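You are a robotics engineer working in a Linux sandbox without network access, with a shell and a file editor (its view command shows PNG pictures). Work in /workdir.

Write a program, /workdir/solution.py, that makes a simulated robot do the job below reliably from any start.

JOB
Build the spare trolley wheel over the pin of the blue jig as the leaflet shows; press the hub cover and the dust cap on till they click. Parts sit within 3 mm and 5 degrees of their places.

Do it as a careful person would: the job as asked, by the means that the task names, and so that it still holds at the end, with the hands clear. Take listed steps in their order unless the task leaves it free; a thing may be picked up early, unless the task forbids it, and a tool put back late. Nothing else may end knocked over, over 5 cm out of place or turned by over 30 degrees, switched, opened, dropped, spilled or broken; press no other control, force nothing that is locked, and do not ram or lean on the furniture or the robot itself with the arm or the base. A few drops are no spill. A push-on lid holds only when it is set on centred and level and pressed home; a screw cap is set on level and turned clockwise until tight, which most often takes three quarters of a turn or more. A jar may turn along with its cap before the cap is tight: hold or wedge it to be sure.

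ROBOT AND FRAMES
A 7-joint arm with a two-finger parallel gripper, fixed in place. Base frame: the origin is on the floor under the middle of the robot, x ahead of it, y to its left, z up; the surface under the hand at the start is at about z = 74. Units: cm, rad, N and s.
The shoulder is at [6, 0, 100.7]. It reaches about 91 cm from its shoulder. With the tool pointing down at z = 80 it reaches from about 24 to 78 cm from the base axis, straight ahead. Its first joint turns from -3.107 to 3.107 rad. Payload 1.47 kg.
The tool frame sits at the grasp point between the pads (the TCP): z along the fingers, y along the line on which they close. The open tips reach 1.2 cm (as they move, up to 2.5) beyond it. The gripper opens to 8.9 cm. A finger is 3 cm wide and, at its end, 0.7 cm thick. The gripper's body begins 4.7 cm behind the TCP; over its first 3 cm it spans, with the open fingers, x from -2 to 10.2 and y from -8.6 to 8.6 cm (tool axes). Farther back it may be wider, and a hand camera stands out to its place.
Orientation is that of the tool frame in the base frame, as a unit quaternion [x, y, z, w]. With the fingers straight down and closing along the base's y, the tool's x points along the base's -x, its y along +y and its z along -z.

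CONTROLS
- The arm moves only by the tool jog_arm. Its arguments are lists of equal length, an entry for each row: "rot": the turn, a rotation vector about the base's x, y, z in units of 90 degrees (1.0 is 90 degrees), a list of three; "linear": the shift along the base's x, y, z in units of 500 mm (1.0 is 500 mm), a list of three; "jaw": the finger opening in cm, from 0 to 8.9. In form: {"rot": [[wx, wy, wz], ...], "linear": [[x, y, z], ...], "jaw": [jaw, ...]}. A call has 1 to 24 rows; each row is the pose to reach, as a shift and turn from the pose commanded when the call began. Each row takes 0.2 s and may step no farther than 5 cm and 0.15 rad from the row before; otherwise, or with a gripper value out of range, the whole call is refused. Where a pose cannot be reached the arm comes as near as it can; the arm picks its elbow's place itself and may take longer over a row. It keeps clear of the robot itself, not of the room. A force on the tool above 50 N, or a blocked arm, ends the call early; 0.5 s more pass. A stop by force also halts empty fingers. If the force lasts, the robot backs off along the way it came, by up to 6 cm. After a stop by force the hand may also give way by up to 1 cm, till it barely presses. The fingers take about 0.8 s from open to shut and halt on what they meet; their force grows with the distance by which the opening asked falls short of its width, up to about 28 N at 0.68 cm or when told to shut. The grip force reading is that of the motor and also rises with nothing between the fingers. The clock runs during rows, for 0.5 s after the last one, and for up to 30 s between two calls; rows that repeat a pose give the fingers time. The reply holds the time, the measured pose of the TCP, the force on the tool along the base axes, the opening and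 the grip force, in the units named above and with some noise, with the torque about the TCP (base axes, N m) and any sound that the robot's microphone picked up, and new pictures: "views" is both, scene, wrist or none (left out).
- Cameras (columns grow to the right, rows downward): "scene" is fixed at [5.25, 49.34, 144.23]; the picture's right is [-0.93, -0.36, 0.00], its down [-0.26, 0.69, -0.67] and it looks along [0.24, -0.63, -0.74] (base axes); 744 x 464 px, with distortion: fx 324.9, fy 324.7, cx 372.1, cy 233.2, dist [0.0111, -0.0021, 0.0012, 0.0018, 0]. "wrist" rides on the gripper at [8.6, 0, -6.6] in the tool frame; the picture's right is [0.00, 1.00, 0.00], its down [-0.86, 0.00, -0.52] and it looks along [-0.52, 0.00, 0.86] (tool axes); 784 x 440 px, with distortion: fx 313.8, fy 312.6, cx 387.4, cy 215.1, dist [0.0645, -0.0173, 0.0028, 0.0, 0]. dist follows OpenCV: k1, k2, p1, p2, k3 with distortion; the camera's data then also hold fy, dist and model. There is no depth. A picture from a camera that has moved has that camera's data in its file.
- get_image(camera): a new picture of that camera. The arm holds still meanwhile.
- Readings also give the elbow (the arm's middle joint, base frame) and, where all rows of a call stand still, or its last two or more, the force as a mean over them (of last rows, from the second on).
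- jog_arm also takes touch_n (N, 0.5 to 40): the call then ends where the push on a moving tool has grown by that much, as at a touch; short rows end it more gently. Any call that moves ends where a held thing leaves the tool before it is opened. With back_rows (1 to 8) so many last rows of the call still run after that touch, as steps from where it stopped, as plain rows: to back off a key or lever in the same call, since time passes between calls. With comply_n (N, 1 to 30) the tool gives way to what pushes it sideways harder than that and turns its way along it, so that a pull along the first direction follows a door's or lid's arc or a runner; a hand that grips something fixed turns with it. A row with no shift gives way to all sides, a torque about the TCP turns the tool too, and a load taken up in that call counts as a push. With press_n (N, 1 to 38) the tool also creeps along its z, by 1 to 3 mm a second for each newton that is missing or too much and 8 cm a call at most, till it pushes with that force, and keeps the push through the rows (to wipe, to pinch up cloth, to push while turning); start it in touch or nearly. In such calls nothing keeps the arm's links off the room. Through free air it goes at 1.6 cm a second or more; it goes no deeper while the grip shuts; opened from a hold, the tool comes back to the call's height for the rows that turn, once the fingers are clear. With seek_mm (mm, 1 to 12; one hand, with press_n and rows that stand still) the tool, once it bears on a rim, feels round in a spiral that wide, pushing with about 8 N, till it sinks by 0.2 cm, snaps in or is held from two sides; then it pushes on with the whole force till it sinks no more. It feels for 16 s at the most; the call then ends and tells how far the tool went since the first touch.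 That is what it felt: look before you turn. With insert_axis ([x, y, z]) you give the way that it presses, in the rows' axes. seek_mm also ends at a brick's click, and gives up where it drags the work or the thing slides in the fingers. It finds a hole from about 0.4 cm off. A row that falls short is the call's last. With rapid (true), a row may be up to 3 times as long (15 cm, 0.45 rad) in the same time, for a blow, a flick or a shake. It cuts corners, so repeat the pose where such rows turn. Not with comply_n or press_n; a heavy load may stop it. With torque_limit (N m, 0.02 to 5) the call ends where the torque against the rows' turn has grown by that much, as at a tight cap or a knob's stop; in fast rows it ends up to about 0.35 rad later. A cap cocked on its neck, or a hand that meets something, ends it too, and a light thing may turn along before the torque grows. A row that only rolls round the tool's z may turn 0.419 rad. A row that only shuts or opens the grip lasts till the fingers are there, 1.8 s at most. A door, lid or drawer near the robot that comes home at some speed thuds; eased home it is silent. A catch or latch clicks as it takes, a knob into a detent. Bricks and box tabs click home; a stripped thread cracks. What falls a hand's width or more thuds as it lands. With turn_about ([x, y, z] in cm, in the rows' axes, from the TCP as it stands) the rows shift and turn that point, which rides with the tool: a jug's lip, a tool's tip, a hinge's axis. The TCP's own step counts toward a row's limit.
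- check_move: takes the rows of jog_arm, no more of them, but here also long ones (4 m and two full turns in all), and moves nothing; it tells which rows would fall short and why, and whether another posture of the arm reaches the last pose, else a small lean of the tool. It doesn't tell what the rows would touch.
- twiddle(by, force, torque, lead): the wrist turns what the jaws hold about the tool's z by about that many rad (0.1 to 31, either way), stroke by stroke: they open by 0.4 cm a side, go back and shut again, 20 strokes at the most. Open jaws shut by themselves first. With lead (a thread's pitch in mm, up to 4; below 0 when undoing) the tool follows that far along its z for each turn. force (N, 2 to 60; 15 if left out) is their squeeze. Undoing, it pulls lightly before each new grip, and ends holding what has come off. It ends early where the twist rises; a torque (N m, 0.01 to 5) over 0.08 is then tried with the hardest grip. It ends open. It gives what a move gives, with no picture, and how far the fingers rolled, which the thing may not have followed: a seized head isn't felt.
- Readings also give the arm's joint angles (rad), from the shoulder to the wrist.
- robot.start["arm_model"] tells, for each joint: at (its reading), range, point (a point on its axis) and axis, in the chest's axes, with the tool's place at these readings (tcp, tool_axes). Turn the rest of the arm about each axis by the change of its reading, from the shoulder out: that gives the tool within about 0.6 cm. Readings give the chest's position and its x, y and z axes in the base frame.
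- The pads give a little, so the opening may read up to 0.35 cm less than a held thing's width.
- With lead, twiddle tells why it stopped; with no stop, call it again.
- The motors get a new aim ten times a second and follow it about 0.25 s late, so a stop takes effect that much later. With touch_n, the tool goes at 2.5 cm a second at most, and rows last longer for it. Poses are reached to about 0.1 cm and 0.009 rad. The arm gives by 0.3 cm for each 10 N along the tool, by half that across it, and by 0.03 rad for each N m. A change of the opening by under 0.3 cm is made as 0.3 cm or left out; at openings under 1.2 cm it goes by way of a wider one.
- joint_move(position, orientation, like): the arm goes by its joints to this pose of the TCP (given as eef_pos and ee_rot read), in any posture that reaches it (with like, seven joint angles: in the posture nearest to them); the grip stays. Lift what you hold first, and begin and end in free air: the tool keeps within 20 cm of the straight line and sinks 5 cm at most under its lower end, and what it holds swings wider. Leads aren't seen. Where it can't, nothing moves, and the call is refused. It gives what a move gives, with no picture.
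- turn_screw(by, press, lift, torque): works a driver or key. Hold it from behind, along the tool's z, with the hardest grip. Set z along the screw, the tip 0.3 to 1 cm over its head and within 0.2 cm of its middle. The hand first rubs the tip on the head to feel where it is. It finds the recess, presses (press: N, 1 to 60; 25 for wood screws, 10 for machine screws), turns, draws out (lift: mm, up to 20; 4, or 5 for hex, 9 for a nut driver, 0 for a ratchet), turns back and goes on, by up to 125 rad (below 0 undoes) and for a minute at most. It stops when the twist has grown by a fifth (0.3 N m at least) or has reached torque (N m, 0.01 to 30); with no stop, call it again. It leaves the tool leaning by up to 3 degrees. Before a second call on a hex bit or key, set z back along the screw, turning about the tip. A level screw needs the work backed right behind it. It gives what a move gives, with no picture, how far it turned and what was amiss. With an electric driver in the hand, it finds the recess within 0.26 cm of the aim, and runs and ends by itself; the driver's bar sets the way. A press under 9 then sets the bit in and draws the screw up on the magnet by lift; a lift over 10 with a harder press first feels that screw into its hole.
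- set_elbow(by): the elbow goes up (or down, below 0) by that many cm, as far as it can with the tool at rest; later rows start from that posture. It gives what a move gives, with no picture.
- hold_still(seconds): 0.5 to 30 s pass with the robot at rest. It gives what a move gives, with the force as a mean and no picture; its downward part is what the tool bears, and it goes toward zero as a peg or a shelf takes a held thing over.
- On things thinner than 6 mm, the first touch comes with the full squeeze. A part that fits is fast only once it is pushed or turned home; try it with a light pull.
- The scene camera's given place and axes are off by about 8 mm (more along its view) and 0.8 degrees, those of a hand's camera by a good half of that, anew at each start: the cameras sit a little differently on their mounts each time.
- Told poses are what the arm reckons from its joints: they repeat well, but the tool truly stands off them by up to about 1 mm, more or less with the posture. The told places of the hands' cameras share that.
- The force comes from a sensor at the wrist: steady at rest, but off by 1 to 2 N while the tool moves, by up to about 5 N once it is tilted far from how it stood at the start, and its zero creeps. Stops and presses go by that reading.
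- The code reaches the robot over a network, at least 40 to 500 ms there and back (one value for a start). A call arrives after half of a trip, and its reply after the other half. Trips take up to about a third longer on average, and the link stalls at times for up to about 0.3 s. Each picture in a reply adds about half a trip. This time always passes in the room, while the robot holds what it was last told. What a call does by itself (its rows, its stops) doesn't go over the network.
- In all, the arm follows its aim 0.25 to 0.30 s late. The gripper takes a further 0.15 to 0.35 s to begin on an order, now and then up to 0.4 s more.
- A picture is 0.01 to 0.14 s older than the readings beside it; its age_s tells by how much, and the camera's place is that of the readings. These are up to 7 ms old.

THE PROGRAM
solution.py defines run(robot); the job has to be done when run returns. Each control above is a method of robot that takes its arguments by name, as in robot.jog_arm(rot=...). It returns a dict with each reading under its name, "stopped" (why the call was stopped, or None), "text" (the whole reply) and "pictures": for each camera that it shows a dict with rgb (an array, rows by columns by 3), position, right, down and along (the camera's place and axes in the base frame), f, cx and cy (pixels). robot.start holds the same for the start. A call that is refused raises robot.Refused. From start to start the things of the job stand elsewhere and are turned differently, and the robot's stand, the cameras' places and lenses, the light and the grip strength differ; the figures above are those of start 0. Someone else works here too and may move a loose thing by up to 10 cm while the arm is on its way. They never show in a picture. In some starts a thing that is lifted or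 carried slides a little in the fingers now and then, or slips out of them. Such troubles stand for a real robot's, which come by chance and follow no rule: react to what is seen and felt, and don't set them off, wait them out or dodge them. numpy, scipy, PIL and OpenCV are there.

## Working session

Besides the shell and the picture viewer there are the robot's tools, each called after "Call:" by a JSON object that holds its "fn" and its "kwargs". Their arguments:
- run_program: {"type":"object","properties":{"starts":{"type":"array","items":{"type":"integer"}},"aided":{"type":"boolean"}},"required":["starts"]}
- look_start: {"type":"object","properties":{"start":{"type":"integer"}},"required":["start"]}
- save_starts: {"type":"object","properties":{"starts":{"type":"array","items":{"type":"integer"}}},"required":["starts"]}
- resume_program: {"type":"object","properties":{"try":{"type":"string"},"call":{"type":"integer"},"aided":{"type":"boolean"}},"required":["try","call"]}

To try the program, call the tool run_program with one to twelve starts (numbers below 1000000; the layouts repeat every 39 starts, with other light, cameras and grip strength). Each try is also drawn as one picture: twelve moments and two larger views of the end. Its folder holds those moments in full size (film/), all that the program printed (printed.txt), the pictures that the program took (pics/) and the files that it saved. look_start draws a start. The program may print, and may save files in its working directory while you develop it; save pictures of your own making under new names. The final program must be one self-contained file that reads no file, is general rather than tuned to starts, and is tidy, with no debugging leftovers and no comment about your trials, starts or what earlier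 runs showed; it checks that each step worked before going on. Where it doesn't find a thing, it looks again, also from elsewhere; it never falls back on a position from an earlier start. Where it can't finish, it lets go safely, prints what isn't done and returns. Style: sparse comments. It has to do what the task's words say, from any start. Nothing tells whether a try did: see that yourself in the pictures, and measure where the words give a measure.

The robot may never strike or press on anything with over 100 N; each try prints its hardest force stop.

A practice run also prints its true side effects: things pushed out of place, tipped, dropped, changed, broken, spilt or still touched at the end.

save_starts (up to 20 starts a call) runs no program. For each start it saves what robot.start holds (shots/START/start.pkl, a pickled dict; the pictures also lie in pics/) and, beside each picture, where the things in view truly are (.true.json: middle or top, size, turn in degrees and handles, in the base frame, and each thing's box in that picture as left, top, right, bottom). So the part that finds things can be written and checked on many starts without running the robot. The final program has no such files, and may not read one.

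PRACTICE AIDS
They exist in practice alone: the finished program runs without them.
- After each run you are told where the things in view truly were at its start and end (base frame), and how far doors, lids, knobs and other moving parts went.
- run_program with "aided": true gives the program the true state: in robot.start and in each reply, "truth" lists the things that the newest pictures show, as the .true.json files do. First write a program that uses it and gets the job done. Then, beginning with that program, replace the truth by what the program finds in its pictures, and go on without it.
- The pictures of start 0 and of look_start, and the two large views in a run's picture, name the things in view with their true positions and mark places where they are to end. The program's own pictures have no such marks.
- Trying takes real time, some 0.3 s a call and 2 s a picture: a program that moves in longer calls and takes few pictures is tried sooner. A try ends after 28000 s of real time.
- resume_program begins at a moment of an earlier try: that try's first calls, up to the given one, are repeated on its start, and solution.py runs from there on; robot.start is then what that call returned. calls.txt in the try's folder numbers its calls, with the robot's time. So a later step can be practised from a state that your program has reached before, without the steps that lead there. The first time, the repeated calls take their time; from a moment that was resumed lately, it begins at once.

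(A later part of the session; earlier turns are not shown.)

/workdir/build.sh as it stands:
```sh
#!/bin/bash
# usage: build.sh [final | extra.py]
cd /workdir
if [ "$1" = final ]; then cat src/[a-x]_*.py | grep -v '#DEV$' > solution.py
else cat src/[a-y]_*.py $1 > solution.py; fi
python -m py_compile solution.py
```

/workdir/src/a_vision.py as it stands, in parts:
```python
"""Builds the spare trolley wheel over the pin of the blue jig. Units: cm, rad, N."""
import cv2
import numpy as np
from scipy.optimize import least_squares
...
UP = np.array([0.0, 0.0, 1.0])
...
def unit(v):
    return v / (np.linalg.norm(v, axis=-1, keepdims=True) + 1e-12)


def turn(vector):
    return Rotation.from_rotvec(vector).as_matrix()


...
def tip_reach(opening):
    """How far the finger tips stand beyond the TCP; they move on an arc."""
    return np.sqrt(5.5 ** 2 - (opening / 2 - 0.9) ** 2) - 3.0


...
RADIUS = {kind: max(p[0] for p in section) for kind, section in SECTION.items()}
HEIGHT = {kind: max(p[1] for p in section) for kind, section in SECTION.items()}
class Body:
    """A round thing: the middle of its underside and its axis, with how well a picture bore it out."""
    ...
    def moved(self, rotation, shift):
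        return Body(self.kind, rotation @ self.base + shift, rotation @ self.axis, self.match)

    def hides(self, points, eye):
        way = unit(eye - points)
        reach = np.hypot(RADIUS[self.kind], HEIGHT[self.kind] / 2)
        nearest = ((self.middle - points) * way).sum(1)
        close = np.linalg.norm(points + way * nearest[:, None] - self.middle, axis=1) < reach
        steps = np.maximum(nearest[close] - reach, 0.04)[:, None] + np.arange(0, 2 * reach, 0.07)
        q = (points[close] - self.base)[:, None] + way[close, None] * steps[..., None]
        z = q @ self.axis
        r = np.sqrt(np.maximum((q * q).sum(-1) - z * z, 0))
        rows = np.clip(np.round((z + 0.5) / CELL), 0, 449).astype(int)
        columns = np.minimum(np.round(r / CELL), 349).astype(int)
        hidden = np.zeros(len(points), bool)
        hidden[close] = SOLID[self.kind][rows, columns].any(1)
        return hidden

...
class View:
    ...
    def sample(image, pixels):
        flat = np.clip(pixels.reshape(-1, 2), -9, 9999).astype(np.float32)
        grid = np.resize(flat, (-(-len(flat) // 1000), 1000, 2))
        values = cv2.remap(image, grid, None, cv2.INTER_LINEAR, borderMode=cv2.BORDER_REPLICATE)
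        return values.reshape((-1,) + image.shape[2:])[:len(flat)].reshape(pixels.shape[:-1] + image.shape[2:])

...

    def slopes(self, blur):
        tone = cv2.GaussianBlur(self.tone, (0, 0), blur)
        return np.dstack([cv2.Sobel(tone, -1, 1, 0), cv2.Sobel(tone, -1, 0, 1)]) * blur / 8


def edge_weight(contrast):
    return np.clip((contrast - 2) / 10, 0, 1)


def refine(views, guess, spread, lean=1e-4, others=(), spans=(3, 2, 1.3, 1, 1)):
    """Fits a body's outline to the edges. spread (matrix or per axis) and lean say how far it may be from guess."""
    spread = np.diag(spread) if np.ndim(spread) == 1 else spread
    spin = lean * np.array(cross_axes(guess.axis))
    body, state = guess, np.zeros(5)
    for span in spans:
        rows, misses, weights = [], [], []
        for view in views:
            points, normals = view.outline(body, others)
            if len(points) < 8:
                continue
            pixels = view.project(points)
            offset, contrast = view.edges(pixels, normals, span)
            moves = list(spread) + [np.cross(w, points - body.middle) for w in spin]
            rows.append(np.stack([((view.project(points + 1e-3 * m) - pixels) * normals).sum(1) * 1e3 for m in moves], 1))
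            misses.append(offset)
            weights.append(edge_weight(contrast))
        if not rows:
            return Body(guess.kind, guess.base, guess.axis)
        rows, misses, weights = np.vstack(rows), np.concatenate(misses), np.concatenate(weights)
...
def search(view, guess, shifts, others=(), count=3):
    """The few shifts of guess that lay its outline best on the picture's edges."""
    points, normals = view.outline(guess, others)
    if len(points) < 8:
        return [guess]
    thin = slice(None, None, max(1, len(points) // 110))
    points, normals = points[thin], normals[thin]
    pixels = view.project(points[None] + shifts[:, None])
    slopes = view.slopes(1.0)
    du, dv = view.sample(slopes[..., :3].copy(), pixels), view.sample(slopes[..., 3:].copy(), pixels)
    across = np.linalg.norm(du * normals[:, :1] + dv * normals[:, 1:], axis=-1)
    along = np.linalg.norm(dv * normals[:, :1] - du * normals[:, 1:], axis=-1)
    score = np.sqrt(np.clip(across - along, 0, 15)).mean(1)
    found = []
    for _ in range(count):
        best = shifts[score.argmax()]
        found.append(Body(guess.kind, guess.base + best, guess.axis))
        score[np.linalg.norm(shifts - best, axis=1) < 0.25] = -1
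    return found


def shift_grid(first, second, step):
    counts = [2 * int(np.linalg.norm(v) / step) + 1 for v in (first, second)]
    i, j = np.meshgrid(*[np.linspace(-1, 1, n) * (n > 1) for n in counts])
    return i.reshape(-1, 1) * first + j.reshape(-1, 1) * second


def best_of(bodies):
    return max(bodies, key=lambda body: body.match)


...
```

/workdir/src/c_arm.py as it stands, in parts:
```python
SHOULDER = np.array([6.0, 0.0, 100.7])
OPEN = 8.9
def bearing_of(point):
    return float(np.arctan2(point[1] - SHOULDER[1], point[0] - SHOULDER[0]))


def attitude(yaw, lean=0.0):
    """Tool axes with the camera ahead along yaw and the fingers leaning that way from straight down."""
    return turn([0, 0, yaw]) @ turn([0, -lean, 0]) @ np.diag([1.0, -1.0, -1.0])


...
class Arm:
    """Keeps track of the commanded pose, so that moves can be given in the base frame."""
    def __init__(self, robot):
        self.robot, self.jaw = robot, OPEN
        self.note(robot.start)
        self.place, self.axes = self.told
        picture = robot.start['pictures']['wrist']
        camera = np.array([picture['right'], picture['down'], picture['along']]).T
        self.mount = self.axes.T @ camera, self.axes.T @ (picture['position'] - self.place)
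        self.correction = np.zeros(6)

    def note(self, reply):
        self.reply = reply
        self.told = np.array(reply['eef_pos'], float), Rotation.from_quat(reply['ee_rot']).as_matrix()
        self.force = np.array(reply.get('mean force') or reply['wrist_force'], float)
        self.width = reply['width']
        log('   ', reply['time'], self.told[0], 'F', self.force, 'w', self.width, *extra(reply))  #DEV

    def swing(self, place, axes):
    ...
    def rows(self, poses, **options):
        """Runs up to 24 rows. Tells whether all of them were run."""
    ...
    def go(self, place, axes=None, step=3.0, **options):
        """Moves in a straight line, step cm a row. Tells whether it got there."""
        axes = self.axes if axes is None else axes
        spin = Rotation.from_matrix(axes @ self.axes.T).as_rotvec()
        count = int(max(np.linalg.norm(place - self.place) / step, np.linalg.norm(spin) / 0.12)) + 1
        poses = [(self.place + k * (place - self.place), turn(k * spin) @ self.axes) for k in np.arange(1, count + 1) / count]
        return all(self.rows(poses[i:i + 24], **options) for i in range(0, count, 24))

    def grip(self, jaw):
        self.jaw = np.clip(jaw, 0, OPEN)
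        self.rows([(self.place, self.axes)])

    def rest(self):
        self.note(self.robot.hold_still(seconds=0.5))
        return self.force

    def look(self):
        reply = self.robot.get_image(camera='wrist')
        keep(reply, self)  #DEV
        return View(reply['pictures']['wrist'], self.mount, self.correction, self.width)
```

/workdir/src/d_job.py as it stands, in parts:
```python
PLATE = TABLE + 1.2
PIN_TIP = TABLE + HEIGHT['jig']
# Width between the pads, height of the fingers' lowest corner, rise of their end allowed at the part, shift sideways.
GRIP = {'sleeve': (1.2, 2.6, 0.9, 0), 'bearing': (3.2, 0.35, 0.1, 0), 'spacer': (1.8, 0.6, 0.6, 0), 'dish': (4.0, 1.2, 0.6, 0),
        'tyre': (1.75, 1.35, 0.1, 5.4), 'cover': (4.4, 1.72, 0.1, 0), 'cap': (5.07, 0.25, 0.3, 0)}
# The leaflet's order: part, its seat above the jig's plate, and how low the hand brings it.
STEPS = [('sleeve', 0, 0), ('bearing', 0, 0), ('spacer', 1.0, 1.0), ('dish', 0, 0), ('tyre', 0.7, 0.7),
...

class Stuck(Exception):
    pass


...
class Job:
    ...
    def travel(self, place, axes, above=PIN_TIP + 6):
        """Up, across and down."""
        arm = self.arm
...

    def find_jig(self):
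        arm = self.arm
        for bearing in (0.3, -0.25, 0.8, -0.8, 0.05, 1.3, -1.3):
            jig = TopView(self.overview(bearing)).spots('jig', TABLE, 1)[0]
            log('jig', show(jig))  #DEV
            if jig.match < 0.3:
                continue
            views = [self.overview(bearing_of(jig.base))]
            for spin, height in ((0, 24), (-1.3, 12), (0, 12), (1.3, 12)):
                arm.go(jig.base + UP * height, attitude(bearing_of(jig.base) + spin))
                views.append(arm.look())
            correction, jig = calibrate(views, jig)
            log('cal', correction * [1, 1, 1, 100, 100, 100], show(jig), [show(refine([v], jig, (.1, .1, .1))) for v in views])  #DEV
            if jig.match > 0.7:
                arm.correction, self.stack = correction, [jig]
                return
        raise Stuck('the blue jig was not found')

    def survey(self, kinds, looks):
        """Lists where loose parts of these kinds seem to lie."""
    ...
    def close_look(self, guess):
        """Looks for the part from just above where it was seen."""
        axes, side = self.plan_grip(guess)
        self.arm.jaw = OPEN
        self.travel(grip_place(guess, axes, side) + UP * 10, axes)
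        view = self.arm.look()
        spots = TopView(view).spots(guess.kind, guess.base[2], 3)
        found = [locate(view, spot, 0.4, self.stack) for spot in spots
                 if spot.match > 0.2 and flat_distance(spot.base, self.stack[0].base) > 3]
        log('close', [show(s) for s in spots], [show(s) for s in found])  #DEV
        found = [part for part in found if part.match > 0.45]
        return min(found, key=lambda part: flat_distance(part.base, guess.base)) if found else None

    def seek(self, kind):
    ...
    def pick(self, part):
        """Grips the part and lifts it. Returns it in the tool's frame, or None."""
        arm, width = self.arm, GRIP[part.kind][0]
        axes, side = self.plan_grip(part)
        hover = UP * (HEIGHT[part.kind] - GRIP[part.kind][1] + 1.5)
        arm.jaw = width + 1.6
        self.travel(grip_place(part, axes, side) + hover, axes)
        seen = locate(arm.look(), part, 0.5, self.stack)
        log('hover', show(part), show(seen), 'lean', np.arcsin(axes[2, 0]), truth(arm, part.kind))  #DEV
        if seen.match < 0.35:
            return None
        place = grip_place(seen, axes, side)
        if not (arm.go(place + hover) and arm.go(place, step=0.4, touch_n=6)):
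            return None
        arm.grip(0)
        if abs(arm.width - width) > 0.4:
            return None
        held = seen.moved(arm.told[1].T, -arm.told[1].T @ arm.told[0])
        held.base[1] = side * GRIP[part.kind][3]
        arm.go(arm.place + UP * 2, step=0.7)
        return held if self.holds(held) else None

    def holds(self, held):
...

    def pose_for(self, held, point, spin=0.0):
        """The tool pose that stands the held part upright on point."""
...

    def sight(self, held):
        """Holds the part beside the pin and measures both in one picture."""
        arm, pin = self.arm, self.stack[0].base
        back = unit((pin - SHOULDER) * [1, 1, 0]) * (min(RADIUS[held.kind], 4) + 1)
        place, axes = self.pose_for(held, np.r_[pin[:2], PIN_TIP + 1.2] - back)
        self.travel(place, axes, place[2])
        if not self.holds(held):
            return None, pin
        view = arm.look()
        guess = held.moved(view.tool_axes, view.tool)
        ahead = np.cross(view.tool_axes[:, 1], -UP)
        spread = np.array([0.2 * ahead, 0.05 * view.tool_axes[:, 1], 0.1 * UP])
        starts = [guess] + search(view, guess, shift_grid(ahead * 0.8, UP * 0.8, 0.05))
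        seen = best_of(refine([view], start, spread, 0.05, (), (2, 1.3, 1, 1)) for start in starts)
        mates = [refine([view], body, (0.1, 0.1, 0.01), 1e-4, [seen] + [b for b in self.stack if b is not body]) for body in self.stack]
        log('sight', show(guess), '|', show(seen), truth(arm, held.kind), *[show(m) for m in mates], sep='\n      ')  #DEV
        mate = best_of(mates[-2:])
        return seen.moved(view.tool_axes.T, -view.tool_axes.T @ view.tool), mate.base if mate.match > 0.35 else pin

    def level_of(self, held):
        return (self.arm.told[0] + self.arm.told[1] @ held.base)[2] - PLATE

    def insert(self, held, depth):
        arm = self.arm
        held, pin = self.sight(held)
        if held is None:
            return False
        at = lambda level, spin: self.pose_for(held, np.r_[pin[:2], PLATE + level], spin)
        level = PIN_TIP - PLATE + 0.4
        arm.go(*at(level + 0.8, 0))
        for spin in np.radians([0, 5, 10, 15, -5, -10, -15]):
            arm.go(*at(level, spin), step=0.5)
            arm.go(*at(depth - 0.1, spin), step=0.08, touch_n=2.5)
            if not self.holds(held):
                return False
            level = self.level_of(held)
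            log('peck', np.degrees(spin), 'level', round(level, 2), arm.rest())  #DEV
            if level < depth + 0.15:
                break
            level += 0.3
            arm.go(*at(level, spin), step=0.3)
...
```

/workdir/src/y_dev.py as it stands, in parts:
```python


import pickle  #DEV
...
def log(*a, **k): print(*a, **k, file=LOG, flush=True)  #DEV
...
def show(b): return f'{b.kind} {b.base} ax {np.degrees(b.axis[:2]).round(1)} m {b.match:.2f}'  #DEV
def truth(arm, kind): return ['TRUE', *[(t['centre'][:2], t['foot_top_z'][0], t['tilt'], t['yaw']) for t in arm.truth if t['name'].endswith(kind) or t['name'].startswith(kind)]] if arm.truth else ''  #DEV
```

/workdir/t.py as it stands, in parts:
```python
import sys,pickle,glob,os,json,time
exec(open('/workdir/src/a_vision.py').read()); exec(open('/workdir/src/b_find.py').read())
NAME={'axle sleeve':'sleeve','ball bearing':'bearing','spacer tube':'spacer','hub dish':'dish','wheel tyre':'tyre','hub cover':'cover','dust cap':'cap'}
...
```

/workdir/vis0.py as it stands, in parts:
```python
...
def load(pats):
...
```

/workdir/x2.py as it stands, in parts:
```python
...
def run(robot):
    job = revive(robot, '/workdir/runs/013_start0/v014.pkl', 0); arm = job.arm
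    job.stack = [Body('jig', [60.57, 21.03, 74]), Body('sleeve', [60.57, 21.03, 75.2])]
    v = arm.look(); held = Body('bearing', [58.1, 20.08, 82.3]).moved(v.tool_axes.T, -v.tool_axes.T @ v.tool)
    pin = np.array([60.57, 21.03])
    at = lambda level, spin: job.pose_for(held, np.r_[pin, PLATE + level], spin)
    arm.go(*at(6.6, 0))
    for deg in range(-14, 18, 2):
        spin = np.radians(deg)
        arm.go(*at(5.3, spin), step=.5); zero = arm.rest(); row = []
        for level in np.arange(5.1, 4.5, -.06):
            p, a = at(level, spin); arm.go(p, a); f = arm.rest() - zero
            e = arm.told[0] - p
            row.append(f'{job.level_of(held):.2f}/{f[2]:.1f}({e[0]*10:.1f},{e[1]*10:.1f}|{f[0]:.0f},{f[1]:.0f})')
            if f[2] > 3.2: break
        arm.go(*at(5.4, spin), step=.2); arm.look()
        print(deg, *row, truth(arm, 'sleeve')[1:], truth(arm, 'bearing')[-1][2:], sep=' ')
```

```bash
cd /workdir && python - <<'E'
s=open('x2.py').read()
head=s[:s.index("    arm.go(*at(6.6, 0))")]
open('x3.py','w').write(head+'''
    pin = pin + [0.07, 0.1]
    arm.go(*at(6.6, -.12)); arm.go(*at(5.4, -.12), step=.5)
    arm.go(*at(4.5, -.12), step=.1, touch_n=3); log('level', job.level_of(held))
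    arm.note(robot.jog_arm(rot=[[0,0,0]]*2, linear=[[0,0,0]]*2, jaw=[0,0], press_n=10, seek_mm=3, insert_axis=[0,0,-1])); log('level', job.level_of(held))
    arm.rest(); arm.look(); log(truth(arm, 'sleeve'), truth(arm, 'bearing'))
    arm.place, arm.axes = arm.told
    arm.go(arm.place + UP*.3); arm.grip(4.4); arm.go(arm.place + UP*3); arm.look(); log(truth(arm, 'sleeve'), truth(arm, 'bearing'))
    arm.grip(1.8); az = .37 - 1
    place = np.r_[60.57, 21.03, PLATE + 6 + tip_reach(1.8)]
    arm.go(place + UP * .6, attitude(az)); zero = arm.rest()
    arm.go(place - UP * 1.5, step=.2, touch_n=3)
    for i in range(30):
        f = arm.force - zero
        if f[2] > 40: break
        az += .1 * (f[2] > 12)
        p = arm.place + [f[0] / 70, f[1] / 70, -.3]
        arm.rows([((arm.place + p) / 2, attitude(az - .05)), (p, attitude(az)), (p, attitude(az))])
        if i % 3 == 0: arm.look(); log(truth(arm, 'sleeve'), truth(arm, 'bearing')[-1])
    arm.go(place + UP * 3); arm.look(); log(truth(arm, 'sleeve'), truth(arm, 'bearing'))
''')
E
./build.sh x3.py
```

```text
(no output)
```

Call:
{"fn": "resume_program", "kwargs": {"try": "runs/013_start0", "call": 53, "aided": true}}

```text
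start 0: the program ran to its end; ended at 164 s after 58 calls; force stops 0; side effects: none; picture: runs/015_start0/film.png
truly, at the start (base frame, cm): axle sleeve middle [76.4, 20.3, 77.7], turned -87.0 degrees; ball bearing middle [58.7, 31.6, 74.5], turned -143.0 degrees; spacer tube middle [42.4, 3.2, 75.3], turned 119.0 degrees; hub dish middle [74.7, 33.7, 75.5], turned -94.0 degrees; wheel tyre middle [45.8, 29.7, 75.2], turned 98.0 degrees; ball bearing middle [64.7, 29.1, 74.5], turned -161.0 degrees; hub cover middle [45.6, 12.8, 75.3], turned -167.0 degrees; dust cap middle [67.5, 10.7, 74.6], turned 67.0 degrees; ink carton middle [36.0, -10.6, 74.9], turned -86.0 degrees; cable carton middle [49.5, -10.8, 74.8], turned -93.0 degrees; flat brown box left side middle [42.8, -18.8, 74.1], turned to 0.0 degrees (shut 90.0, open 0.0); flat brown box left front ear middle [33.6, -18.8, 74.1], turned to -0.0 degrees (shut 90.0, open 0.0); flat brown box left back ear middle [52.0, -18.8, 74.1], turned to 0.0 degrees (shut 90.0, open 0.0); flat brown box middle [42.8, -31.0, 74.1], turned -90.0 degrees; flat brown box left lid wing middle [61.0, -19.9, 74.1], turned to 0.0 degrees (shut 90.0, open 0.0); flat brown box front wall middle [33.7, -31.0, 74.1], turned to -0.0 degrees (shut 90.0, open 0.0)
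truly, at the end (base frame, cm): axle sleeve middle [60.5, 21.1, 77.7], turned -48.0 degrees; ball bearing middle [58.7, 31.6, 74.5], turned -143.0 degrees; spacer tube middle [42.4, 3.2, 75.3], turned 119.0 degrees; hub dish middle [74.7, 33.7, 75.5], turned -94.0 degrees; wheel tyre middle [45.8, 29.7, 75.2], turned 98.0 degrees; ball bearing middle [60.5, 21.0, 75.7], turned -115.0 degrees; hub cover middle [45.6, 12.8, 75.3], turned -167.0 degrees; dust cap middle [67.5, 10.7, 74.6], turned 67.0 degrees; peg block middle [76.4, 20.3, 75.3], turned -87.0 degrees; wheel leaflet middle [91.4, 21.0, 87.3], turned -90.0 degrees; retaining ring middle [60.2, 53.0, 74.6], turned 90.0 degrees; thumb nut middle [67.2, 53.2, 74.8], turned 90.0 degrees; retaining ring middle [53.0, 53.3, 74.6], turned 90.0 degrees; cable carton middle [49.5, -10.8, 74.8], turned -93.0 degrees; thumb nut middle [74.0, 52.8, 74.8], turned 90.0 degrees; retaining ring middle [59.8, 60.3, 74.6], turned 90.0 degrees
truly, parts that move: flat brown box left side turns from 90 (shut) to 0 (open) degrees: 0 at the start, 0 to 0 on the way, 0 at the end; flat brown box left front ear turns from 90 (shut) to 0 (open) degrees: -0 at the start, -0 to -0 on the way, -0 at the end; flat brown box left back ear turns from 90 (shut) to 0 (open) degrees: 0 at the start, 0 to 0 on the way, 0 at the end; flat brown box left lid wing turns from 90 (shut) to 0 (open) degrees: 0 at the start, 0 to 0 on the way, 0 at the end; flat brown box front wall turns from 90 (shut) to 0 (open) degrees: -0 at the start, -0 to -0 on the way, -0 at the end
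```

```bash
cd /workdir && grep -v picture runs/015_start0/log.txt | cut -c1-260
```

```text
    88.2 [58.11 20.11 85.05] F [ 0.15  0.1  -0.62] w 3.16
    89.8 [60.6  21.13 84.5 ] F [-0.2 -0.1 -0.8] w 3.16
    91.1 [60.63 21.18 83.28] F [ 0.   0.2 -0.7] w 3.16
    93.0 [60.69 21.19 83.11] F [ 0.   0.  -0.2] w 3.16 stopped in row 6: the force on the tool changed by as much as was asked; the commanded pose now lies on the row's line, as far along as the tool got
level 5.159359756092286
    105.1 [60.79 21.1  82.55] F [-1.25 -0.39  7.35] w 3.12 the tool went since the first touch: [0.11, -0.09, -0.58] stopped in row 2: it sank and bears again, or is held from two sides; the commanded pose is now the measured one
level 4.60109424501951
    106.3 [60.82 21.08 82.56] F [-0.18  0.19  0.52] w 3.12
['TRUE', ([60.5, 21.0], 75.2, 1, -88.0)] ['TRUE', ([58.7, 31.6], 74.0, 0, -143.0), ([60.6, 21.1], 79.4, 13, -179.0)]
    107.5 [60.83 21.07 82.85] F [ 0.2  0.2 -0.5] w 3.12
    108.8 [60.84 21.08 82.84] F [ 0.19  0.2  -0.21] w 4.4
    110.0 [60.86 21.12 85.85] F [-0.1  0.   0. ] w 4.4
['TRUE', ([60.5, 21.0], 75.2, 0, -90.0)] ['TRUE', ([58.7, 31.6], 74.0, 0, -143.0), ([60.6, 21.0], 79.4, 12, -180.0)]
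    111.8 [60.87 21.12 85.83] F [-0.09  0.   -0.02] w 1.8
    114.1 [60.66 20.99 84.19] F [ 0.  -0.1  0.2] w 1.8
    115.3 [60.67 21.   84.22] F [-0.02 -0.1   0.13] w 1.8
    117.2 [60.67 21.04 83.59] F [0.4 0.1 0.1] w 1.84 stopped in row 6: the force on the tool changed by as much as was asked; the commanded pose now lies on the row's line, as far along as the tool got
    118.5 [60.7  21.04 83.58] F [-1.3 -0.1  4.6] w 1.84
['TRUE', ([60.5, 21.0], 75.2, 0, -89.0)] ([60.6, 21.0], 79.4, 12, -179.0)
    120.1 [60.65 21.   83.31] F [-2.2 -1.6  5.5] w 1.88
    121.5 [60.66 21.   83.26] F [-1.9 -1.   8.4] w 1.84
    122.8 [60.69 21.02 83.19] F [-4.4 -1.1 12.5] w 1.88
['TRUE', ([60.5, 21.0], 75.2, 0, -90.0)] ([60.6, 21.0], 79.6, 2, -179.0)
    125.0 [60.73 21.12 83.08] F [-2.3 -0.4 14.3] w 2.12
    126.6 [60.75 21.19 83.11] F [-0.2 -0.1  1. ] w 1.76 stopped in row 3: the held thing left the tool; the commanded pose is now the measured one
    127.9 [60.8  21.24 83.1 ] F [-1.  -0.4  4.2] w 1.72
['TRUE', ([60.5, 21.0], 75.2, 0, -81.0)] ([60.6, 21.0], 79.6, 1, -169.0)
    129.5 [60.84 21.31 83.08] F [-2.4 -0.6  8.6] w 1.76
    130.9 [60.88 21.31 83.08] F [-3.1 -0.8 12.1] w 1.76
    132.2 [60.89 21.34 83.06] F [-5.7 -1.5 17.2] w 1.84
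['TRUE', ([60.5, 21.0], 75.2, 0, -80.0)] ([60.6, 21.0], 79.6, 1, -168.0)
    133.8 [60.86 21.36 83.05] F [-6.5 -1.1 21.1] w 1.84
    135.1 [60.83 21.39 82.98] F [-6.3 -0.9 24. ] w 1.84
    136.4 [60.64 21.11 81.64] F [-1.2 -1.6  9.7] w 1.8
['TRUE', ([60.5, 21.0], 75.2, 0, -73.0)] ([60.5, 21.0], 78.1, 0, -153.0)
    138.1 [60.64 21.13 81.63] F [-2.8 -1.7 12.6] w 1.8
    139.4 [60.4  21.12 80.41] F [ 0.  -0.1  0.2] w 1.76
    140.7 [60.38 21.15 80.04] F [ 0.4  0.  -0.2] w 1.76
['TRUE', ([60.5, 21.0], 75.2, 0, -72.0)] ([60.5, 21.0], 75.2, 0, -151.0)
    142.3 [60.41 21.15 79.73] F [ 0.   0.1 -0.2] w 1.76
    143.6 [60.42 21.12 79.42] F [-0.1  0.3  0. ] w 1.76
    144.9 [60.39 21.15 79.18] F [ 0.1 -0.1  0.1] w 1.76
['TRUE', ([60.5, 21.0], 75.2, 0, -72.0)] ([60.5, 21.0], 75.2, 0, -151.0)
    146.7 [60.42 21.14 78.83] F [0. 0. 0.] w 1.76
    148.1 [60.46 21.14 78.68] F [-0.1  0.   2.4] w 1.76
    149.5 [60.52 21.17 78.68] F [-0.3  0.   5.2] w 1.76
['TRUE', ([60.5, 21.0], 75.2, 0, -72.0)] ([60.6, 21.0], 75.2, 0, -149.0)
    151.1 [60.56 21.18 78.68] F [-1.8 -0.8 10.6] w 1.72
    152.5 [60.58 21.2  78.67] F [-3.1 -0.8 14.9] w 1.76
    154.0 [60.57 21.24 78.67] F [-5.6 -2.1 19.8] w 1.76
['TRUE', ([60.5, 21.1], 75.2, 0, -67.0)] ([60.6, 21.1], 75.2, 0, -141.0)
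    155.6 [60.54 21.21 78.67] F [-6.5 -2.9 24.6] w 1.8
    156.9 [60.56 21.28 78.66] F [-8.  -2.6 29.1] w 1.8
    158.3 [60.6  21.25 78.65] F [-7.8 -2.9 31.8] w 1.84
['TRUE', ([60.5, 21.0], 75.2, 0, -57.0)] ([60.6, 21.1], 75.2, 0, -127.0)
    159.9 [60.54 21.26 78.65] F [-8.7 -3.1 36.9] w 1.88
    162.1 [60.57 21.25 78.6 ] F [-8.7 -4.1 40.6] w 2.36
    163.4 [60.39 21.06 83.45] F [-0.1 -0.1 -0.2] w 1.92 stopped in row 3: the held thing left the tool; the commanded pose is now the measured one
['TRUE', ([60.5, 21.1], 75.2, 0, -48.0)] ['TRUE', ([58.7, 31.6], 74.0, 0, -143.0), ([60.5, 21.0], 75.2, 0, -115.0)]
```

```bash
cd /workdir && python - <<'E'
p='src/a_vision.py'; s=open(p).read()
old=s[s.index("    def slopes(self, blur):"):s.index("def edge_weight")]
s=s.replace(old,'''    @cached_property
    def slopes(self):
        tone = cv2.GaussianBlur(self.tone, (0, 0), 1.0)
        return cv2.Sobel(tone, -1, 1, 0) / 8, cv2.Sobel(tone, -1, 0, 1) / 8


''')
s=s.replace("import cv2\n","from functools import cached_property\n\nimport cv2\n",1)
s=s.replace('''    slopes = view.slopes(1.0)
    du, dv = view.sample(slopes[..., :3].copy(), pixels), view.sample(slopes[..., 3:].copy(), pixels)
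''','''    du, dv = (view.sample(slope, pixels) for slope in view.slopes)
''')
s=s.replace('''        best = shifts[score.argmax()]
        found.append(Body(guess.kind, guess.base + best, guess.axis))
''','''        best = shifts[score.argmax()]
        found.append(Body(guess.kind, guess.base + best, guess.axis, score.max()))
''')
s=s.replace('''    if len(points) < 8:
        return [guess]
    thin''','''    if len(points) < 8:
        return [Body(guess.kind, guess.base, guess.axis)]
    thin''')
s=s.replace('''    def hides(self, points, eye):''','''    def tipped(self, spin):
        axis = turn(spin) @ self.axis
        return Body(self.kind, self.middle - axis * HEIGHT[self.kind] / 2, axis)

    def hides(self, points, eye):''')
s+='''

def locate_held(view, guess):
    """Finds a gripped body, which may have slid down between the pads and tipped about their closing line."""
    across = view.tool_axes[:, 1]
    ahead = np.cross(UP, across)
    spread = np.array([0.15 * ahead, 0.05 * across, 0.15 * UP])
    fit = lambda start: refine([view], start, spread, 0.04, (), (2, 1.3, 1, 1))
    shifts = shift_grid(ahead * 0.7, UP * 1.0, 0.06) - UP * 0.5
    starts = [search(view, guess.tipped(across * angle), shifts, count=1)[0] for angle in np.arange(-0.6, 0.61, 0.06)]
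    firm, slid = fit(guess), best_of(fit(start) for start in sorted(starts, key=lambda body: -body.match)[:4])
    return firm if firm.match > slid.match - 0.04 else fit(slid)
'''
open(p,'w').write(s)

p='src/c_arm.py'; s=open(p).read()
s=s.replace("        self.robot, self.jaw = robot, OPEN\n","        self.robot, self.jaw, self.clicks = robot, OPEN, 0\n")
s=s.replace("        self.width = reply['width']\n","        self.width = reply['width']\n        self.clicks += any(sound in reply['text'].partition('heard')[2] for sound in ('snap', 'click'))\n")
s=s.replace("log('   ', reply['time'],","log('   ', CALLS[0], reply['time'],")
open(p,'w').write(s)

p='src/d_job.py'; s=open(p).read()
s=s[:s.index("    def sight(self, held):")]
s=s.replace("'bearing': (3.2, 0.35, 0.1, 0)","'bearing': (3.2, 0.17, 0.1, 0)").replace("'cap': (5.07, 0.25, 0.3, 0)","'cap': (5.07, 0.2, 0.2, 0)")
s=s[:s.index("# The leaflet's order")]+'''# The leaflet's order: each part with its seat above the jig's plate.
STEPS = [('sleeve', 0), ('bearing', 0), ('spacer', 1.0), ('dish', 0), ('tyre', 0.7), ('cover', 2.0), ('bearing', 3.56), ('cap', 3.56)]
CLICKS = ('cover', 'cap')
# For pressing a part home: the opening, the height of the face that the finger tips bear on, and the most force.
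PRESS = {'bearing': (1.7, 1.0, 40), 'dish': (2.4, 3.0, 35), 'tyre': (OPEN, 2.46, 30), 'cover': (5.2, 1.58, 42), 'cap': (2.4, 1.32, 42)}
'''+s[s.index("\n\nclass Stuck"):]
s+='''    def sight(self, held):
        """Holds the part beside the pin and measures both in one picture."""
        arm, pin = self.arm, self.stack[0].base
        back = unit((pin - SHOULDER) * [1, 1, 0]) * (min(RADIUS[held.kind], 4) + 1)
        place, axes = self.pose_for(held, np.r_[pin[:2], PIN_TIP + 2] - back)
        self.travel(place, axes, place[2])
        if not self.holds(held):
            return None, pin
        view = arm.look()
        guess = held.moved(view.tool_axes, view.tool)
        seen = locate_held(view, guess)
        mates = [refine([view], body, (0.1, 0.1, 0.01), 1e-4, [seen] + [b for b in self.stack if b is not body]) for body in self.stack]
        log('sight', show(guess), '|', show(seen), seen.middle, truth(arm, held.kind, seen))  #DEV
        log('   mates', *[f'{m.kind} {(m.base - pin)[:2]} {m.match:.2f};' for m in mates])  #DEV
        mate = best_of(mates[-2:])
        return seen.moved(view.tool_axes.T, -view.tool_axes.T @ view.tool), mate.base if mate.match > 0.35 else pin

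    def work_down(self, pose, level_now, seat, limit, twist, click=False):
        """Pushes down step by step; against resistance the hand circles, and turns by twist for each step."""
        arm, clicks = self.arm, self.arm.clicks
        inward = unit((SHOULDER - arm.place) * [1, 1, 0])
        zero = arm.rest()[2]
        arm.go(*pose(seat - 0.3, 0), step=0.25, touch_n=3)
        aim = lowest = level_now()
        spin = force = idle = 0
        for count in range(70):
            if arm.clicks > clicks if click else level_now() < seat + 0.13:
                return True
            idle = idle + 1 if level_now() > lowest - 0.05 and force > 0.8 * limit else 0
            lowest = min(lowest, level_now())
            if idle > 6:
                return False
            drop = np.clip((limit - force) / 25, -0.3, 0.35)
            turning = twist * (force > 4) * (1 if count % 36 < 18 else -1)
            radius = 0.05 * idle + 0.07 * (force > 4)
            poses = []
            for k in (0.2, 0.4, 0.6, 0.8, 1, 1, 1) if radius else (0.5, 1, 1, 1):
                place, axes = pose(aim - k * drop, spin + k * turning)
                phase = 2.5 * np.pi * k + count
                poses.append((place + 0.008 * force * inward + radius * (k < 1) * np.array([np.cos(phase), np.sin(phase), 0]), axes))
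            arm.rows(poses)
            aim, spin, force = aim - drop, spin + turning, arm.force[2] - zero
            if arm.reply['stopped']:
                aim = level_now()
        return False

    def insert(self, held, seat):
        """Brings the held part down over the pin. Tells whether the pin is in its bore."""
        arm = self.arm
        level_now = lambda: (arm.told[0] + arm.told[1] @ held.base)[2] - PLATE
        for _ in range(3):
            held, pin = self.sight(held)
            if held is None:
                return False
            aim = pin[:2].copy()
            pose = lambda level, spin: self.pose_for(held, np.r_[aim, PLATE + level], spin)
            arm.go(*pose(PIN_TIP - PLATE + 2, 0))
            if arm.go(*pose(HEIGHT['sleeve'] + 0.3, 0), step=0.3, touch_n=3.5):
                for _ in range(3):
                    miss = (pin - arm.told[0] - arm.told[1] @ held.base)[:2]
                    if np.linalg.norm(miss) > 0.035:
                        aim += 0.7 * miss
                        arm.go(*pose(HEIGHT['sleeve'] + 0.3, 0))
                arm.go(*pose(seat, 0), step=0.12, touch_n=3.5)
            log('lowered to', round(level_now(), 2))  #DEV
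            if not self.holds(held):
                return False
            if level_now() < HEIGHT['sleeve'] + 0.3:
                if held.kind not in PRESS and level_now() > seat + 0.13:
                    self.work_down(pose, level_now, seat, 10, 0.08)
                    log('worked to', round(level_now(), 2))  #DEV
                return True
            arm.go(*pose(PIN_TIP - PLATE + 2, 0), step=1)
        return False

    def let_go(self):
        arm = self.arm
        arm.grip(arm.width + 1.2)
        self.rise(PIN_TIP + 5)

    def rise(self, height):
        for _ in range(3):
            if self.arm.place[2] < height - 0.1:
                self.arm.go(np.r_[self.arm.place[:2], height], step=1.5)

    def inspect(self, kind, seat):
        """The part as it sits on the pin."""
        arm, jig = self.arm, self.stack[0]
        arm.jaw = OPEN
        self.travel(jig.base + UP * 13, attitude(bearing_of(jig.base)), 0)
        view = arm.look()
        guess = Body(kind, np.r_[jig.base[:2], PLATE + seat])
        starts = [guess] + search(view, guess, np.arange(-0.3, 6 - seat, 0.06)[:, None] * UP, self.stack)
        part = best_of(refine([view], start, (0.05, 0.05, 0.3), 0.05, self.stack) for start in starts)
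        log('inspect', show(part), 'level', round(part.base[2] - PLATE, 2), truth(arm, kind, part))  #DEV
        return part

    def press(self, part, seat):
        """Presses the part on with both finger tips."""
        arm, jig = self.arm, self.stack[0]
        jaw, face, limit = PRESS[part.kind]
        twist = 0.1 * (part.kind not in CLICKS)
        above = PLATE + face + tip_reach(jaw)
        pose = lambda level, spin: (np.r_[jig.base[:2], above + level], attitude(bearing_of(jig.base) + spin - 9 * twist))
        level_now = lambda: arm.told[0][2] - above
        arm.jaw = jaw
        arm.go(pose(0, 0)[0] * [1, 1, 0] + UP * arm.place[2], pose(0, 0)[1])
        arm.go(*pose(part.base[2] - PLATE + 0.8 + RADIUS[part.kind] * np.sin(part.tilt), 0), step=0.5, touch_n=5)
        done = self.work_down(pose, level_now, seat, limit, twist, part.kind in CLICKS)
        log('pressed', done, round(level_now(), 2), arm.force)  #DEV
        self.rise(PIN_TIP + 5)
        return done

    def fit(self, kind, seat):
        for attempt in range(5):
            log('STEP', kind, attempt); checkpoint(self)  #DEV
            part = self.seek(kind)
            held = self.pick(part)
            done = held and self.insert(held, seat)
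            self.let_go()
            if done:
                break
            self.loose.append(part)
        part = self.inspect(kind, seat)
        if kind in PRESS and (kind in CLICKS or part.base[2] > PLATE + seat + 0.2):
            self.press(part, seat)
            part = self.inspect(kind, seat)
        if abs(part.base[2] - PLATE - seat) > 0.4 or part.match < 0.3:
            raise Stuck(f'the {kind} is not seated')
        self.stack.append(Body(kind, np.r_[self.stack[0].base[:2], PLATE + seat]))

    def build(self):
        self.find_jig()
        self.survey(list(GRIP), ((0.25, 57), (-0.25, 57)))
        for kind, seat in STEPS:
            self.fit(kind, seat)


def run(robot):
    robot = Counted(robot)  #DEV
    try:
        Job(robot).build()
    except Stuck as trouble:
        print('Not done:', trouble)
'''
open(p,'w').write(s)

p='src/y_dev.py'; s=open(p).read()
s=s[:s.index("def truth(")]+'''def truth(arm, kind, near=None):  #DEV
    t = [(t['centre'], t['tilt'], t['yaw']) for t in arm.truth or [] if t['name'].endswith(kind) or t['name'].startswith(kind)]  #DEV
    return ('TRUE', *(sorted(t, key=lambda t: np.linalg.norm(t[0] - near.middle))[:1] if near else t)) if t else ''  #DEV
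CALLS = [0]  #DEV
class Counted:  #DEV
    def __init__(s, r): s.r = r; s.start = r.start; s.Refused = r.Refused  #DEV
    def __getattr__(s, n):  #DEV
        def f(**k): CALLS[0] += 1; return getattr(s.r, n)(**k)  #DEV
        return f  #DEV
def checkpoint(job):  #DEV
    a = job.arm; P = lambda L: [(b.kind, b.base, b.axis, b.match) for b in L]  #DEV
    pickle.dump(dict(arm={k: v for k, v in a.__dict__.items() if k != 'robot'}, stack=P(job.stack), loose=P(job.loose)), open('state%03d.pkl' % CALLS[0], 'wb'))  #DEV
def revive(robot, path):  #DEV
    d = pickle.load(open(path, 'rb')); arm = Arm.__new__(Arm); arm.__dict__.update(d['arm']); arm.robot = Counted(robot); CALLS[0] = int(path[-7:-4])  #DEV
    job = Job.__new__(Job); job.arm = arm; job.stack = [Body(*b) for b in d['stack']]; job.loose = [Body(*b) for b in d['loose']]; return job  #DEV
'''
open(p,'w').write(s)
E
sed -i "s/truth(arm, part.kind))/truth(arm, part.kind, seen))/; s/log('hover', show(part), show(seen), 'lean', np.arcsin(axes\[2, 0\]),/log('hover', show(seen), 'lean %.2f' % np.arcsin(axes[2, 0]),/; s/log('close', \[show(s) for s in spots\], \[show(s) for s in found\])/log('close', [round(s.match, 2) for s in spots], *[show(s) for s in found])/" src/d_job.py
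sed -i "s/log('loose', \*\[show(p) for p in self.loose\], sep='.n   ')/log('loose', *[f'{p.kind} {p.base[:2].round()} {p.match:.2f};' for p in self.loose])/; s/, \[show(refine(\[v\], jig, (.1, .1, .1))) for v in views\])/)/" src/d_job.py
cat > lg.sh <<'E'
#!/bin/bash
# condensed log
grep -vE "^ +[0-9]+ [0-9.]+ \[.*w [0-9.]+$|^  picture|force on the tool changed" runs/$1/log.txt | sed 's/; the commanded pose.*//; s/ax \[-\?0\. \+-\?0\.\] //g; s/  */ /g' | cut -c1-260
E
./build.sh
```

```text
(no output)
```

Call:
{"fn": "run_program", "kwargs": {"starts": [0], "aided": true}}

```text
start 0: the program ran to its end; ended at 447 s after 291 calls; force stops 0; side effects: none; picture: runs/016_start0/film.png
truly, at the start (base frame, cm): axle sleeve middle [76.4, 20.3, 77.7], turned -87.0 degrees; ball bearing middle [58.7, 31.6, 74.5], turned -143.0 degrees; spacer tube middle [42.4, 3.2, 75.3], turned 119.0 degrees; hub dish middle [74.7, 33.7, 75.5], turned -94.0 degrees; wheel tyre middle [45.8, 29.7, 75.2], turned 98.0 degrees; ball bearing middle [64.7, 29.1, 74.5], turned -161.0 degrees; hub cover middle [45.6, 12.8, 75.3], turned -167.0 degrees; dust cap middle [67.5, 10.7, 74.6], turned 67.0 degrees; ink carton middle [36.0, -10.6, 74.9], turned -86.0 degrees; cable carton middle [49.5, -10.8, 74.8], turned -93.0 degrees; flat brown box left side middle [42.8, -18.8, 74.1], turned to 0.0 degrees (shut 90.0, open 0.0); flat brown box left front ear middle [33.6, -18.8, 74.1], turned to -0.0 degrees (shut 90.0, open 0.0); flat brown box left back ear middle [52.0, -18.8, 74.1], turned to 0.0 degrees (shut 90.0, open 0.0); flat brown box middle [42.8, -31.0, 74.1], turned -90.0 degrees; flat brown box left lid wing middle [61.0, -19.9, 74.1], turned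 to 0.0 degrees (shut 90.0, open 0.0); flat brown box front wall middle [33.7, -31.0, 74.1], turned to -0.0 degrees (shut 90.0, open 0.0)
truly, at the end (base frame, cm): axle sleeve middle [60.5, 21.1, 77.7], turned -30.0 degrees; ball bearing middle [60.5, 21.1, 79.4], turned -107.0 degrees; wheel tyre middle [60.6, 21.2, 77.1], turned 87.0 degrees; hub cover middle [60.5, 21.1, 78.5], turned -162.0 degrees; dust cap middle [60.5, 21.1, 79.6], turned 77.0 degrees; peg block middle [76.4, 20.3, 75.3], turned -87.0 degrees; wheel leaflet middle [91.4, 21.0, 87.3], turned -90.0 degrees; retaining ring middle [60.2, 53.0, 74.6], turned 90.0 degrees; thumb nut middle [67.2, 53.2, 74.8], turned 90.0 degrees; retaining ring middle [53.0, 53.3, 74.6], turned 90.0 degrees; cable carton middle [49.5, -10.8, 74.8], turned -93.0 degrees; thumb nut middle [74.0, 52.8, 74.8], turned 90.0 degrees; retaining ring middle [59.8, 60.3, 74.6], turned 90.0 degrees; retaining ring middle [67.0, 60.4, 74.6], turned 90.0 degrees; ink carton middle [36.0, -10.6, 74.9], turned -86.0 degrees; flat brown box left back ear middle [52.0, -18.8, 74.1], turned to 0.0 degrees (shut 90.0, open 0.0)
truly, parts that move: flat brown box left side turns from 90 (shut) to 0 (open) degrees: 0 at the start, 0 to 0 on the way, 0 at the end; flat brown box left front ear turns from 90 (shut) to 0 (open) degrees: -0 at the start, -0 to -0 on the way, -0 at the end; flat brown box left back ear turns from 90 (shut) to 0 (open) degrees: 0 at the start, 0 to 0 on the way, 0 at the end; flat brown box left lid wing turns from 90 (shut) to 0 (open) degrees: 0 at the start, 0 to 0 on the way, 0 at the end; flat brown box front wall turns from 90 (shut) to 0 (open) degrees: -0 at the start, -0 to -0 on the way, -0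 at the end; flat brown box lid flap turns from 90 (shut) to 0 (open) degrees: 0 at the start, 0 to 0 on the way, 0 at the end
```

```bash
cd /workdir && ./lg.sh 016_start0
```

```text
jig jig [60.94 21.66 74. ] m 0.45
cal [-0.05 0.51 0.23 -0.21 1.18 0.45] jig [60.58 21.02 74. ] m 1.00
loose cap [68. 11.] 0.87; dish [75. 34.] 0.83; tyre [46. 30.] 0.77; bearing [65. 29.] 0.73; bearing [59. 32.] 0.71; cover [46. 13.] 0.65; spacer [42. 3.] 0.55; sleeve [77. 20.] 0.49; spacer [50. -9.] 0.27;
STEP sleeve 0
close [0.36, 0.12, 0.07] sleeve [76.46 20.28 75.2 ] m 0.73
hover sleeve [76.42 20.3 75.2 ] m 0.75 lean 0.25 ('TRUE', ([76.4, 20.3, 77.7], 0, -87.0))
sight sleeve [59.02 20.47 82.97] ax [0.2 0.1] m 0.75 | sleeve [58.97 20.42 82.96] ax [0.4 0.4] m 0.60 [58.99 20.43 85.5 ] ('TRUE', ([58.9, 20.4, 85.5], 1, -82.0))
 mates jig [-0.01 0. ] 0.55;
lowered to 0.01
inspect sleeve [60.58 21.04 75.14] ax [-0.3 0.4] m 0.75 level -0.06 ('TRUE', ([60.5, 21.1, 77.7], 0, -83.0))
STEP bearing 0
close [0.63, 0.62, 0.12] bearing [58.8 31.69 74. ] ax [ 0. -0.] m 0.86 bearing [64.85 29.08 74. ] m 0.77
hover bearing [64.83 29.08 74.02] m 0.74 lean 0.00 ('TRUE', ([64.7, 29.1, 74.5], 0, -161.0))
 52 80.9 [64.82 29.1 85.58] F [-0.2 -0.2 -0.2] w 1.96 stopped in row 3: the held thing left the tool
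STEP bearing 1
close [0.66, 0.65, 0.12] bearing [58.83 31.68 74. ] ax [ 0. -0.] m 0.90 bearing [64.46 31.9 74.01] ax [ 0. -0.] m 0.82
hover bearing [64.41 31.91 74.02] m 0.72 lean 0.00 ('TRUE', ([64.3, 31.9, 74.5], 0, -164.0))
 67 99.2 [64.38 31.9 79.29] F [ 0.1 -0.1 -0.2] w 0.0 stopped in row 1: the held thing left the tool
STEP bearing 2
close [0.66, 0.6, 0.13] bearing [58.84 31.69 74.01] m 0.87 bearing [64.56 31.69 74.01] m 0.78
hover bearing [64.52 31.68 74.02] m 0.74 lean 0.00 ('TRUE', ([64.4, 31.7, 74.5], 0, -166.0))
sight bearing [58.14 20.12 82.95] ax [ 0.3 -0.1] m 0.74 | bearing [58.13 20.11 83.01] ax [0.5 0.4] m 0.88 [58.13 20.11 83.51] ('TRUE', ([58.0, 20.1, 83.4], 0, -174.0))
 mates jig [0.02 0.02] 0.56; sleeve [0.02 0.04] 0.82;
lowered to 5.05
inspect bearing [60.6 21.13 80.14] ax [0.7 0. ] m 0.80 level 4.94 ('TRUE', ([60.5, 21.1, 80.6], 1, -174.0))
pressed True -0.01 [-0.45 0.34 4.93]
inspect bearing [60.62 21.01 75.26] ax [1.1 0.2] m 0.76 level 0.06 ('TRUE', ([60.5, 21.0, 75.7], 0, -136.0))
STEP spacer 0
close [0.58, 0.34, 0.16] spacer [42.52 3.25 74. ] m 0.67 spacer [ 47.08 -10.51 74. ] ax [ 0. -0.] m 0.23
hover spacer [42.43 3.24 74. ] m 0.70 lean 0.00 ('TRUE', ([42.4, 3.2, 75.3], 0, 119.0))
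sight spacer [58.72 20.41 83.02] ax [-0.1 -0.3] m 0.70 | spacer [58.71 20.4 83.04] ax [-0.5 -0.2] m 0.70 [58.7 20.39 84.32] ('TRUE', ([58.7, 20.4, 84.3], 0, 134.0))
 mates jig [ 0.01 -0.01] 0.47; sleeve [ 0.06 -0. ] 0.69; bearing [ 0.05 -0.02] 0.80;
lowered to 4.96
worked to 1.02
inspect spacer [60.7 21.08 76.28] ax [-4.4 -2. ] m 0.59 level 1.08 ('TRUE', ([60.6, 21.1, 77.5], 0, 138.0))
STEP dish 0
close [0.61, 0.07, 0.07] dish [74.79 33.66 74.06] m 0.74
hover dish [74.76 33.68 74.11] m 0.74 lean 0.35 ('TRUE', ([74.7, 33.7, 75.5], 0, -94.0))
sight dish [55.85 19.23 83.04] ax [ 0.5 -0.3] m 0.74 | dish [55.86 19.2 83.04] ax [ 0.4 -0. ] m 0.79 [55.87 19.2 84.54] ('TRUE', ([55.8, 19.2, 84.4], 0, -99.0))
 mates jig [0.05 0.03] 0.81; sleeve [-0.06 -0.02] 0.59; bearing [0.04 0.01] 0.93; spacer [0.09 0.05] 0.81;
lowered to 0.14
inspect dish [60.73 21.05 75.31] ax [0. 0.1] m 0.78 level 0.11 ('TRUE', ([60.6, 21.0, 76.7], 0, -99.0))
STEP tyre 0
close [0.6, 0.21, 0.14] tyre [45.93 29.76 74.07] m 0.48 tyre [46.93 31.71 74. ] ax [ 0. -0.] m 0.09
hover tyre [45.92 29.82 74.16] m 0.62 lean 0.00 ('TRUE', ([45.8, 29.7, 75.2], 0, 98.0))
sight tyre [55.88 19.32 82.98] ax [ 0.2 -0.2] m 0.62 | tyre [55.88 19.34 82.91] ax [0.3 0.2] m 0.34 [55.88 19.34 84.14] ('TRUE', ([55.7, 19.4, 84.1], 0, 83.0))
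 mates jig [0. 0.] 0.00; sleeve [ 0.03 -0.03] 0.42; bearing [0. 0.] 0.00; spacer [0.05 0.03] 0.40; dish [0.16 0.04] 0.59;
lowered to 0.89
inspect tyre [60.58 21.05 75.76] ax [ 1.6 -0.5] m 0.33 level 0.56 ('TRUE', ([60.6, 21.2, 77.1], 0, 84.0))
STEP cover 0
close [0.66, 0.07, 0.06] cover [45.64 12.75 74. ] m 0.49
hover cover [45.6 12.75 74. ] m 0.39 lean 0.00 ('TRUE', ([45.6, 12.8, 75.3], 0, -167.0))
sight cover [55.9 19.32 83. ] ax [-0.1 -0.2] m 0.39 | cover [56.05 19.36 83.16] ax [-0.2 -0.1] m 0.62 [56.05 19.36 84.46] ('TRUE', ([55.9, 19.3, 84.3], 0, -164.0))
 mates jig [0.06 0.04] 0.74; sleeve [-0.02 -0.01] 0.46; bearing [0. 0.] 0.00; spacer [0.13 0.11] 0.61; dish [0.02 0.04] 0.32; tyre [-0.02 0.05] 0.18;
lowered to 2.35
inspect cover [60.61 21.08 77.5 ] ax [-0.2 0.2] m 0.65 level 2.3 ('TRUE', ([60.4, 21.1, 78.7], 0, -164.0))
 219 340.5 [60.72 21.08 81.04] F [-2.75 -0.84 13.44] w 4.84 heard: snap
pressed True 2.03 [-2.75 -0.84 13.44]
 220 341.6 [60.49 20.97 83.85] F [ 0.2 -0.1 0.5] w 4.68 stopped in row 3: the held thing left the tool
inspect cover [60.59 21.09 77.4 ] ax [-0.3 0.1] m 0.70 level 2.2 ('TRUE', ([60.4, 21.1, 78.5], 0, -165.0))
STEP bearing 0
close [0.64, 0.07, 0.07] bearing [58.86 31.67 74. ] m 0.80
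hover bearing [58.8 31.66 74.02] m 0.68 lean 0.00 ('TRUE', ([58.7, 31.6, 74.5], 0, -143.0))
sight bearing [58.07 20.14 82.97] ax [ 0.4 -0.2] m 0.68 | bearing [58.09 20.15 83.05] ax [0.7 0. ] m 0.85 [58.1 20.15 83.55] ('TRUE', ([58.0, 20.1, 83.4], 0, -152.0))
 mates jig [-0.03 -0.03] 0.38; sleeve [-0.02 0.06] 0.62; bearing [0. 0.] 0.00; spacer [-0.05 0.04] 0.41; dish [0. 0.] 0.00; tyre [0.01 0.08] 0.23; cover [-0.08 0.07] 0.37;
lowered to 5.01
inspect bearing [60.56 21.11 80.22] ax [-0. 0.1] m 0.89 level 5.02 ('TRUE', ([60.4, 21.1, 80.6], 0, -152.0))
pressed True 3.65 [-7.84 -2. 27.82]
inspect bearing [60.58 21.06 78.97] ax [0.2 0.1] m 0.86 level 3.77 ('TRUE', ([60.5, 21.0, 79.4], 0, -107.0))
STEP cap 0
close [0.73, 0.03, 0.03] cap [67.67 10.63 74. ] m 0.74
hover cap [67.62 10.65 74.02] ax [ 0. -0.] m 0.64 lean 0.00 ('TRUE', ([67.5, 10.7, 74.6], 0, 67.0))
sight cap [57.25 19.78 83.01] ax [ 0.3 -0.1] m 0.64 | cap [57.28 19.78 83.09] ax [0.8 0.3] m 0.69 [57.29 19.79 83.75] ('TRUE', ([57.1, 19.7, 83.6], 0, 78.0))
 mates jig [0.02 0.03] 0.83; sleeve [0.04 0.01] 0.48; bearing [0. 0.] 0.00; spacer [0. 0.] 0.00; dish [0. 0.] 0.00; tyre [0.02 0.03] 0.25; cover [-0.03 0.06] 0.41; bearing [-0.03 0.03] 0.49;
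lowered to 3.98
inspect cap [60.63 21.08 79.15] ax [0.4 0.3] m 0.84 level 3.95 ('TRUE', ([60.4, 21.1, 79.7], 0, 78.0))
 288 443.6 [60.64 21.09 82.62] F [-3.8 -1.53 13.8 ] w 2.44 heard: snap
pressed True 3.61 [-3.8 -1.53 13.8 ]
inspect cap [60.64 21.07 78.9 ] ax [0.7 1.4] m 0.68 level 3.7 ('TRUE', ([60.5, 21.1, 79.6], 0, 77.0))
```

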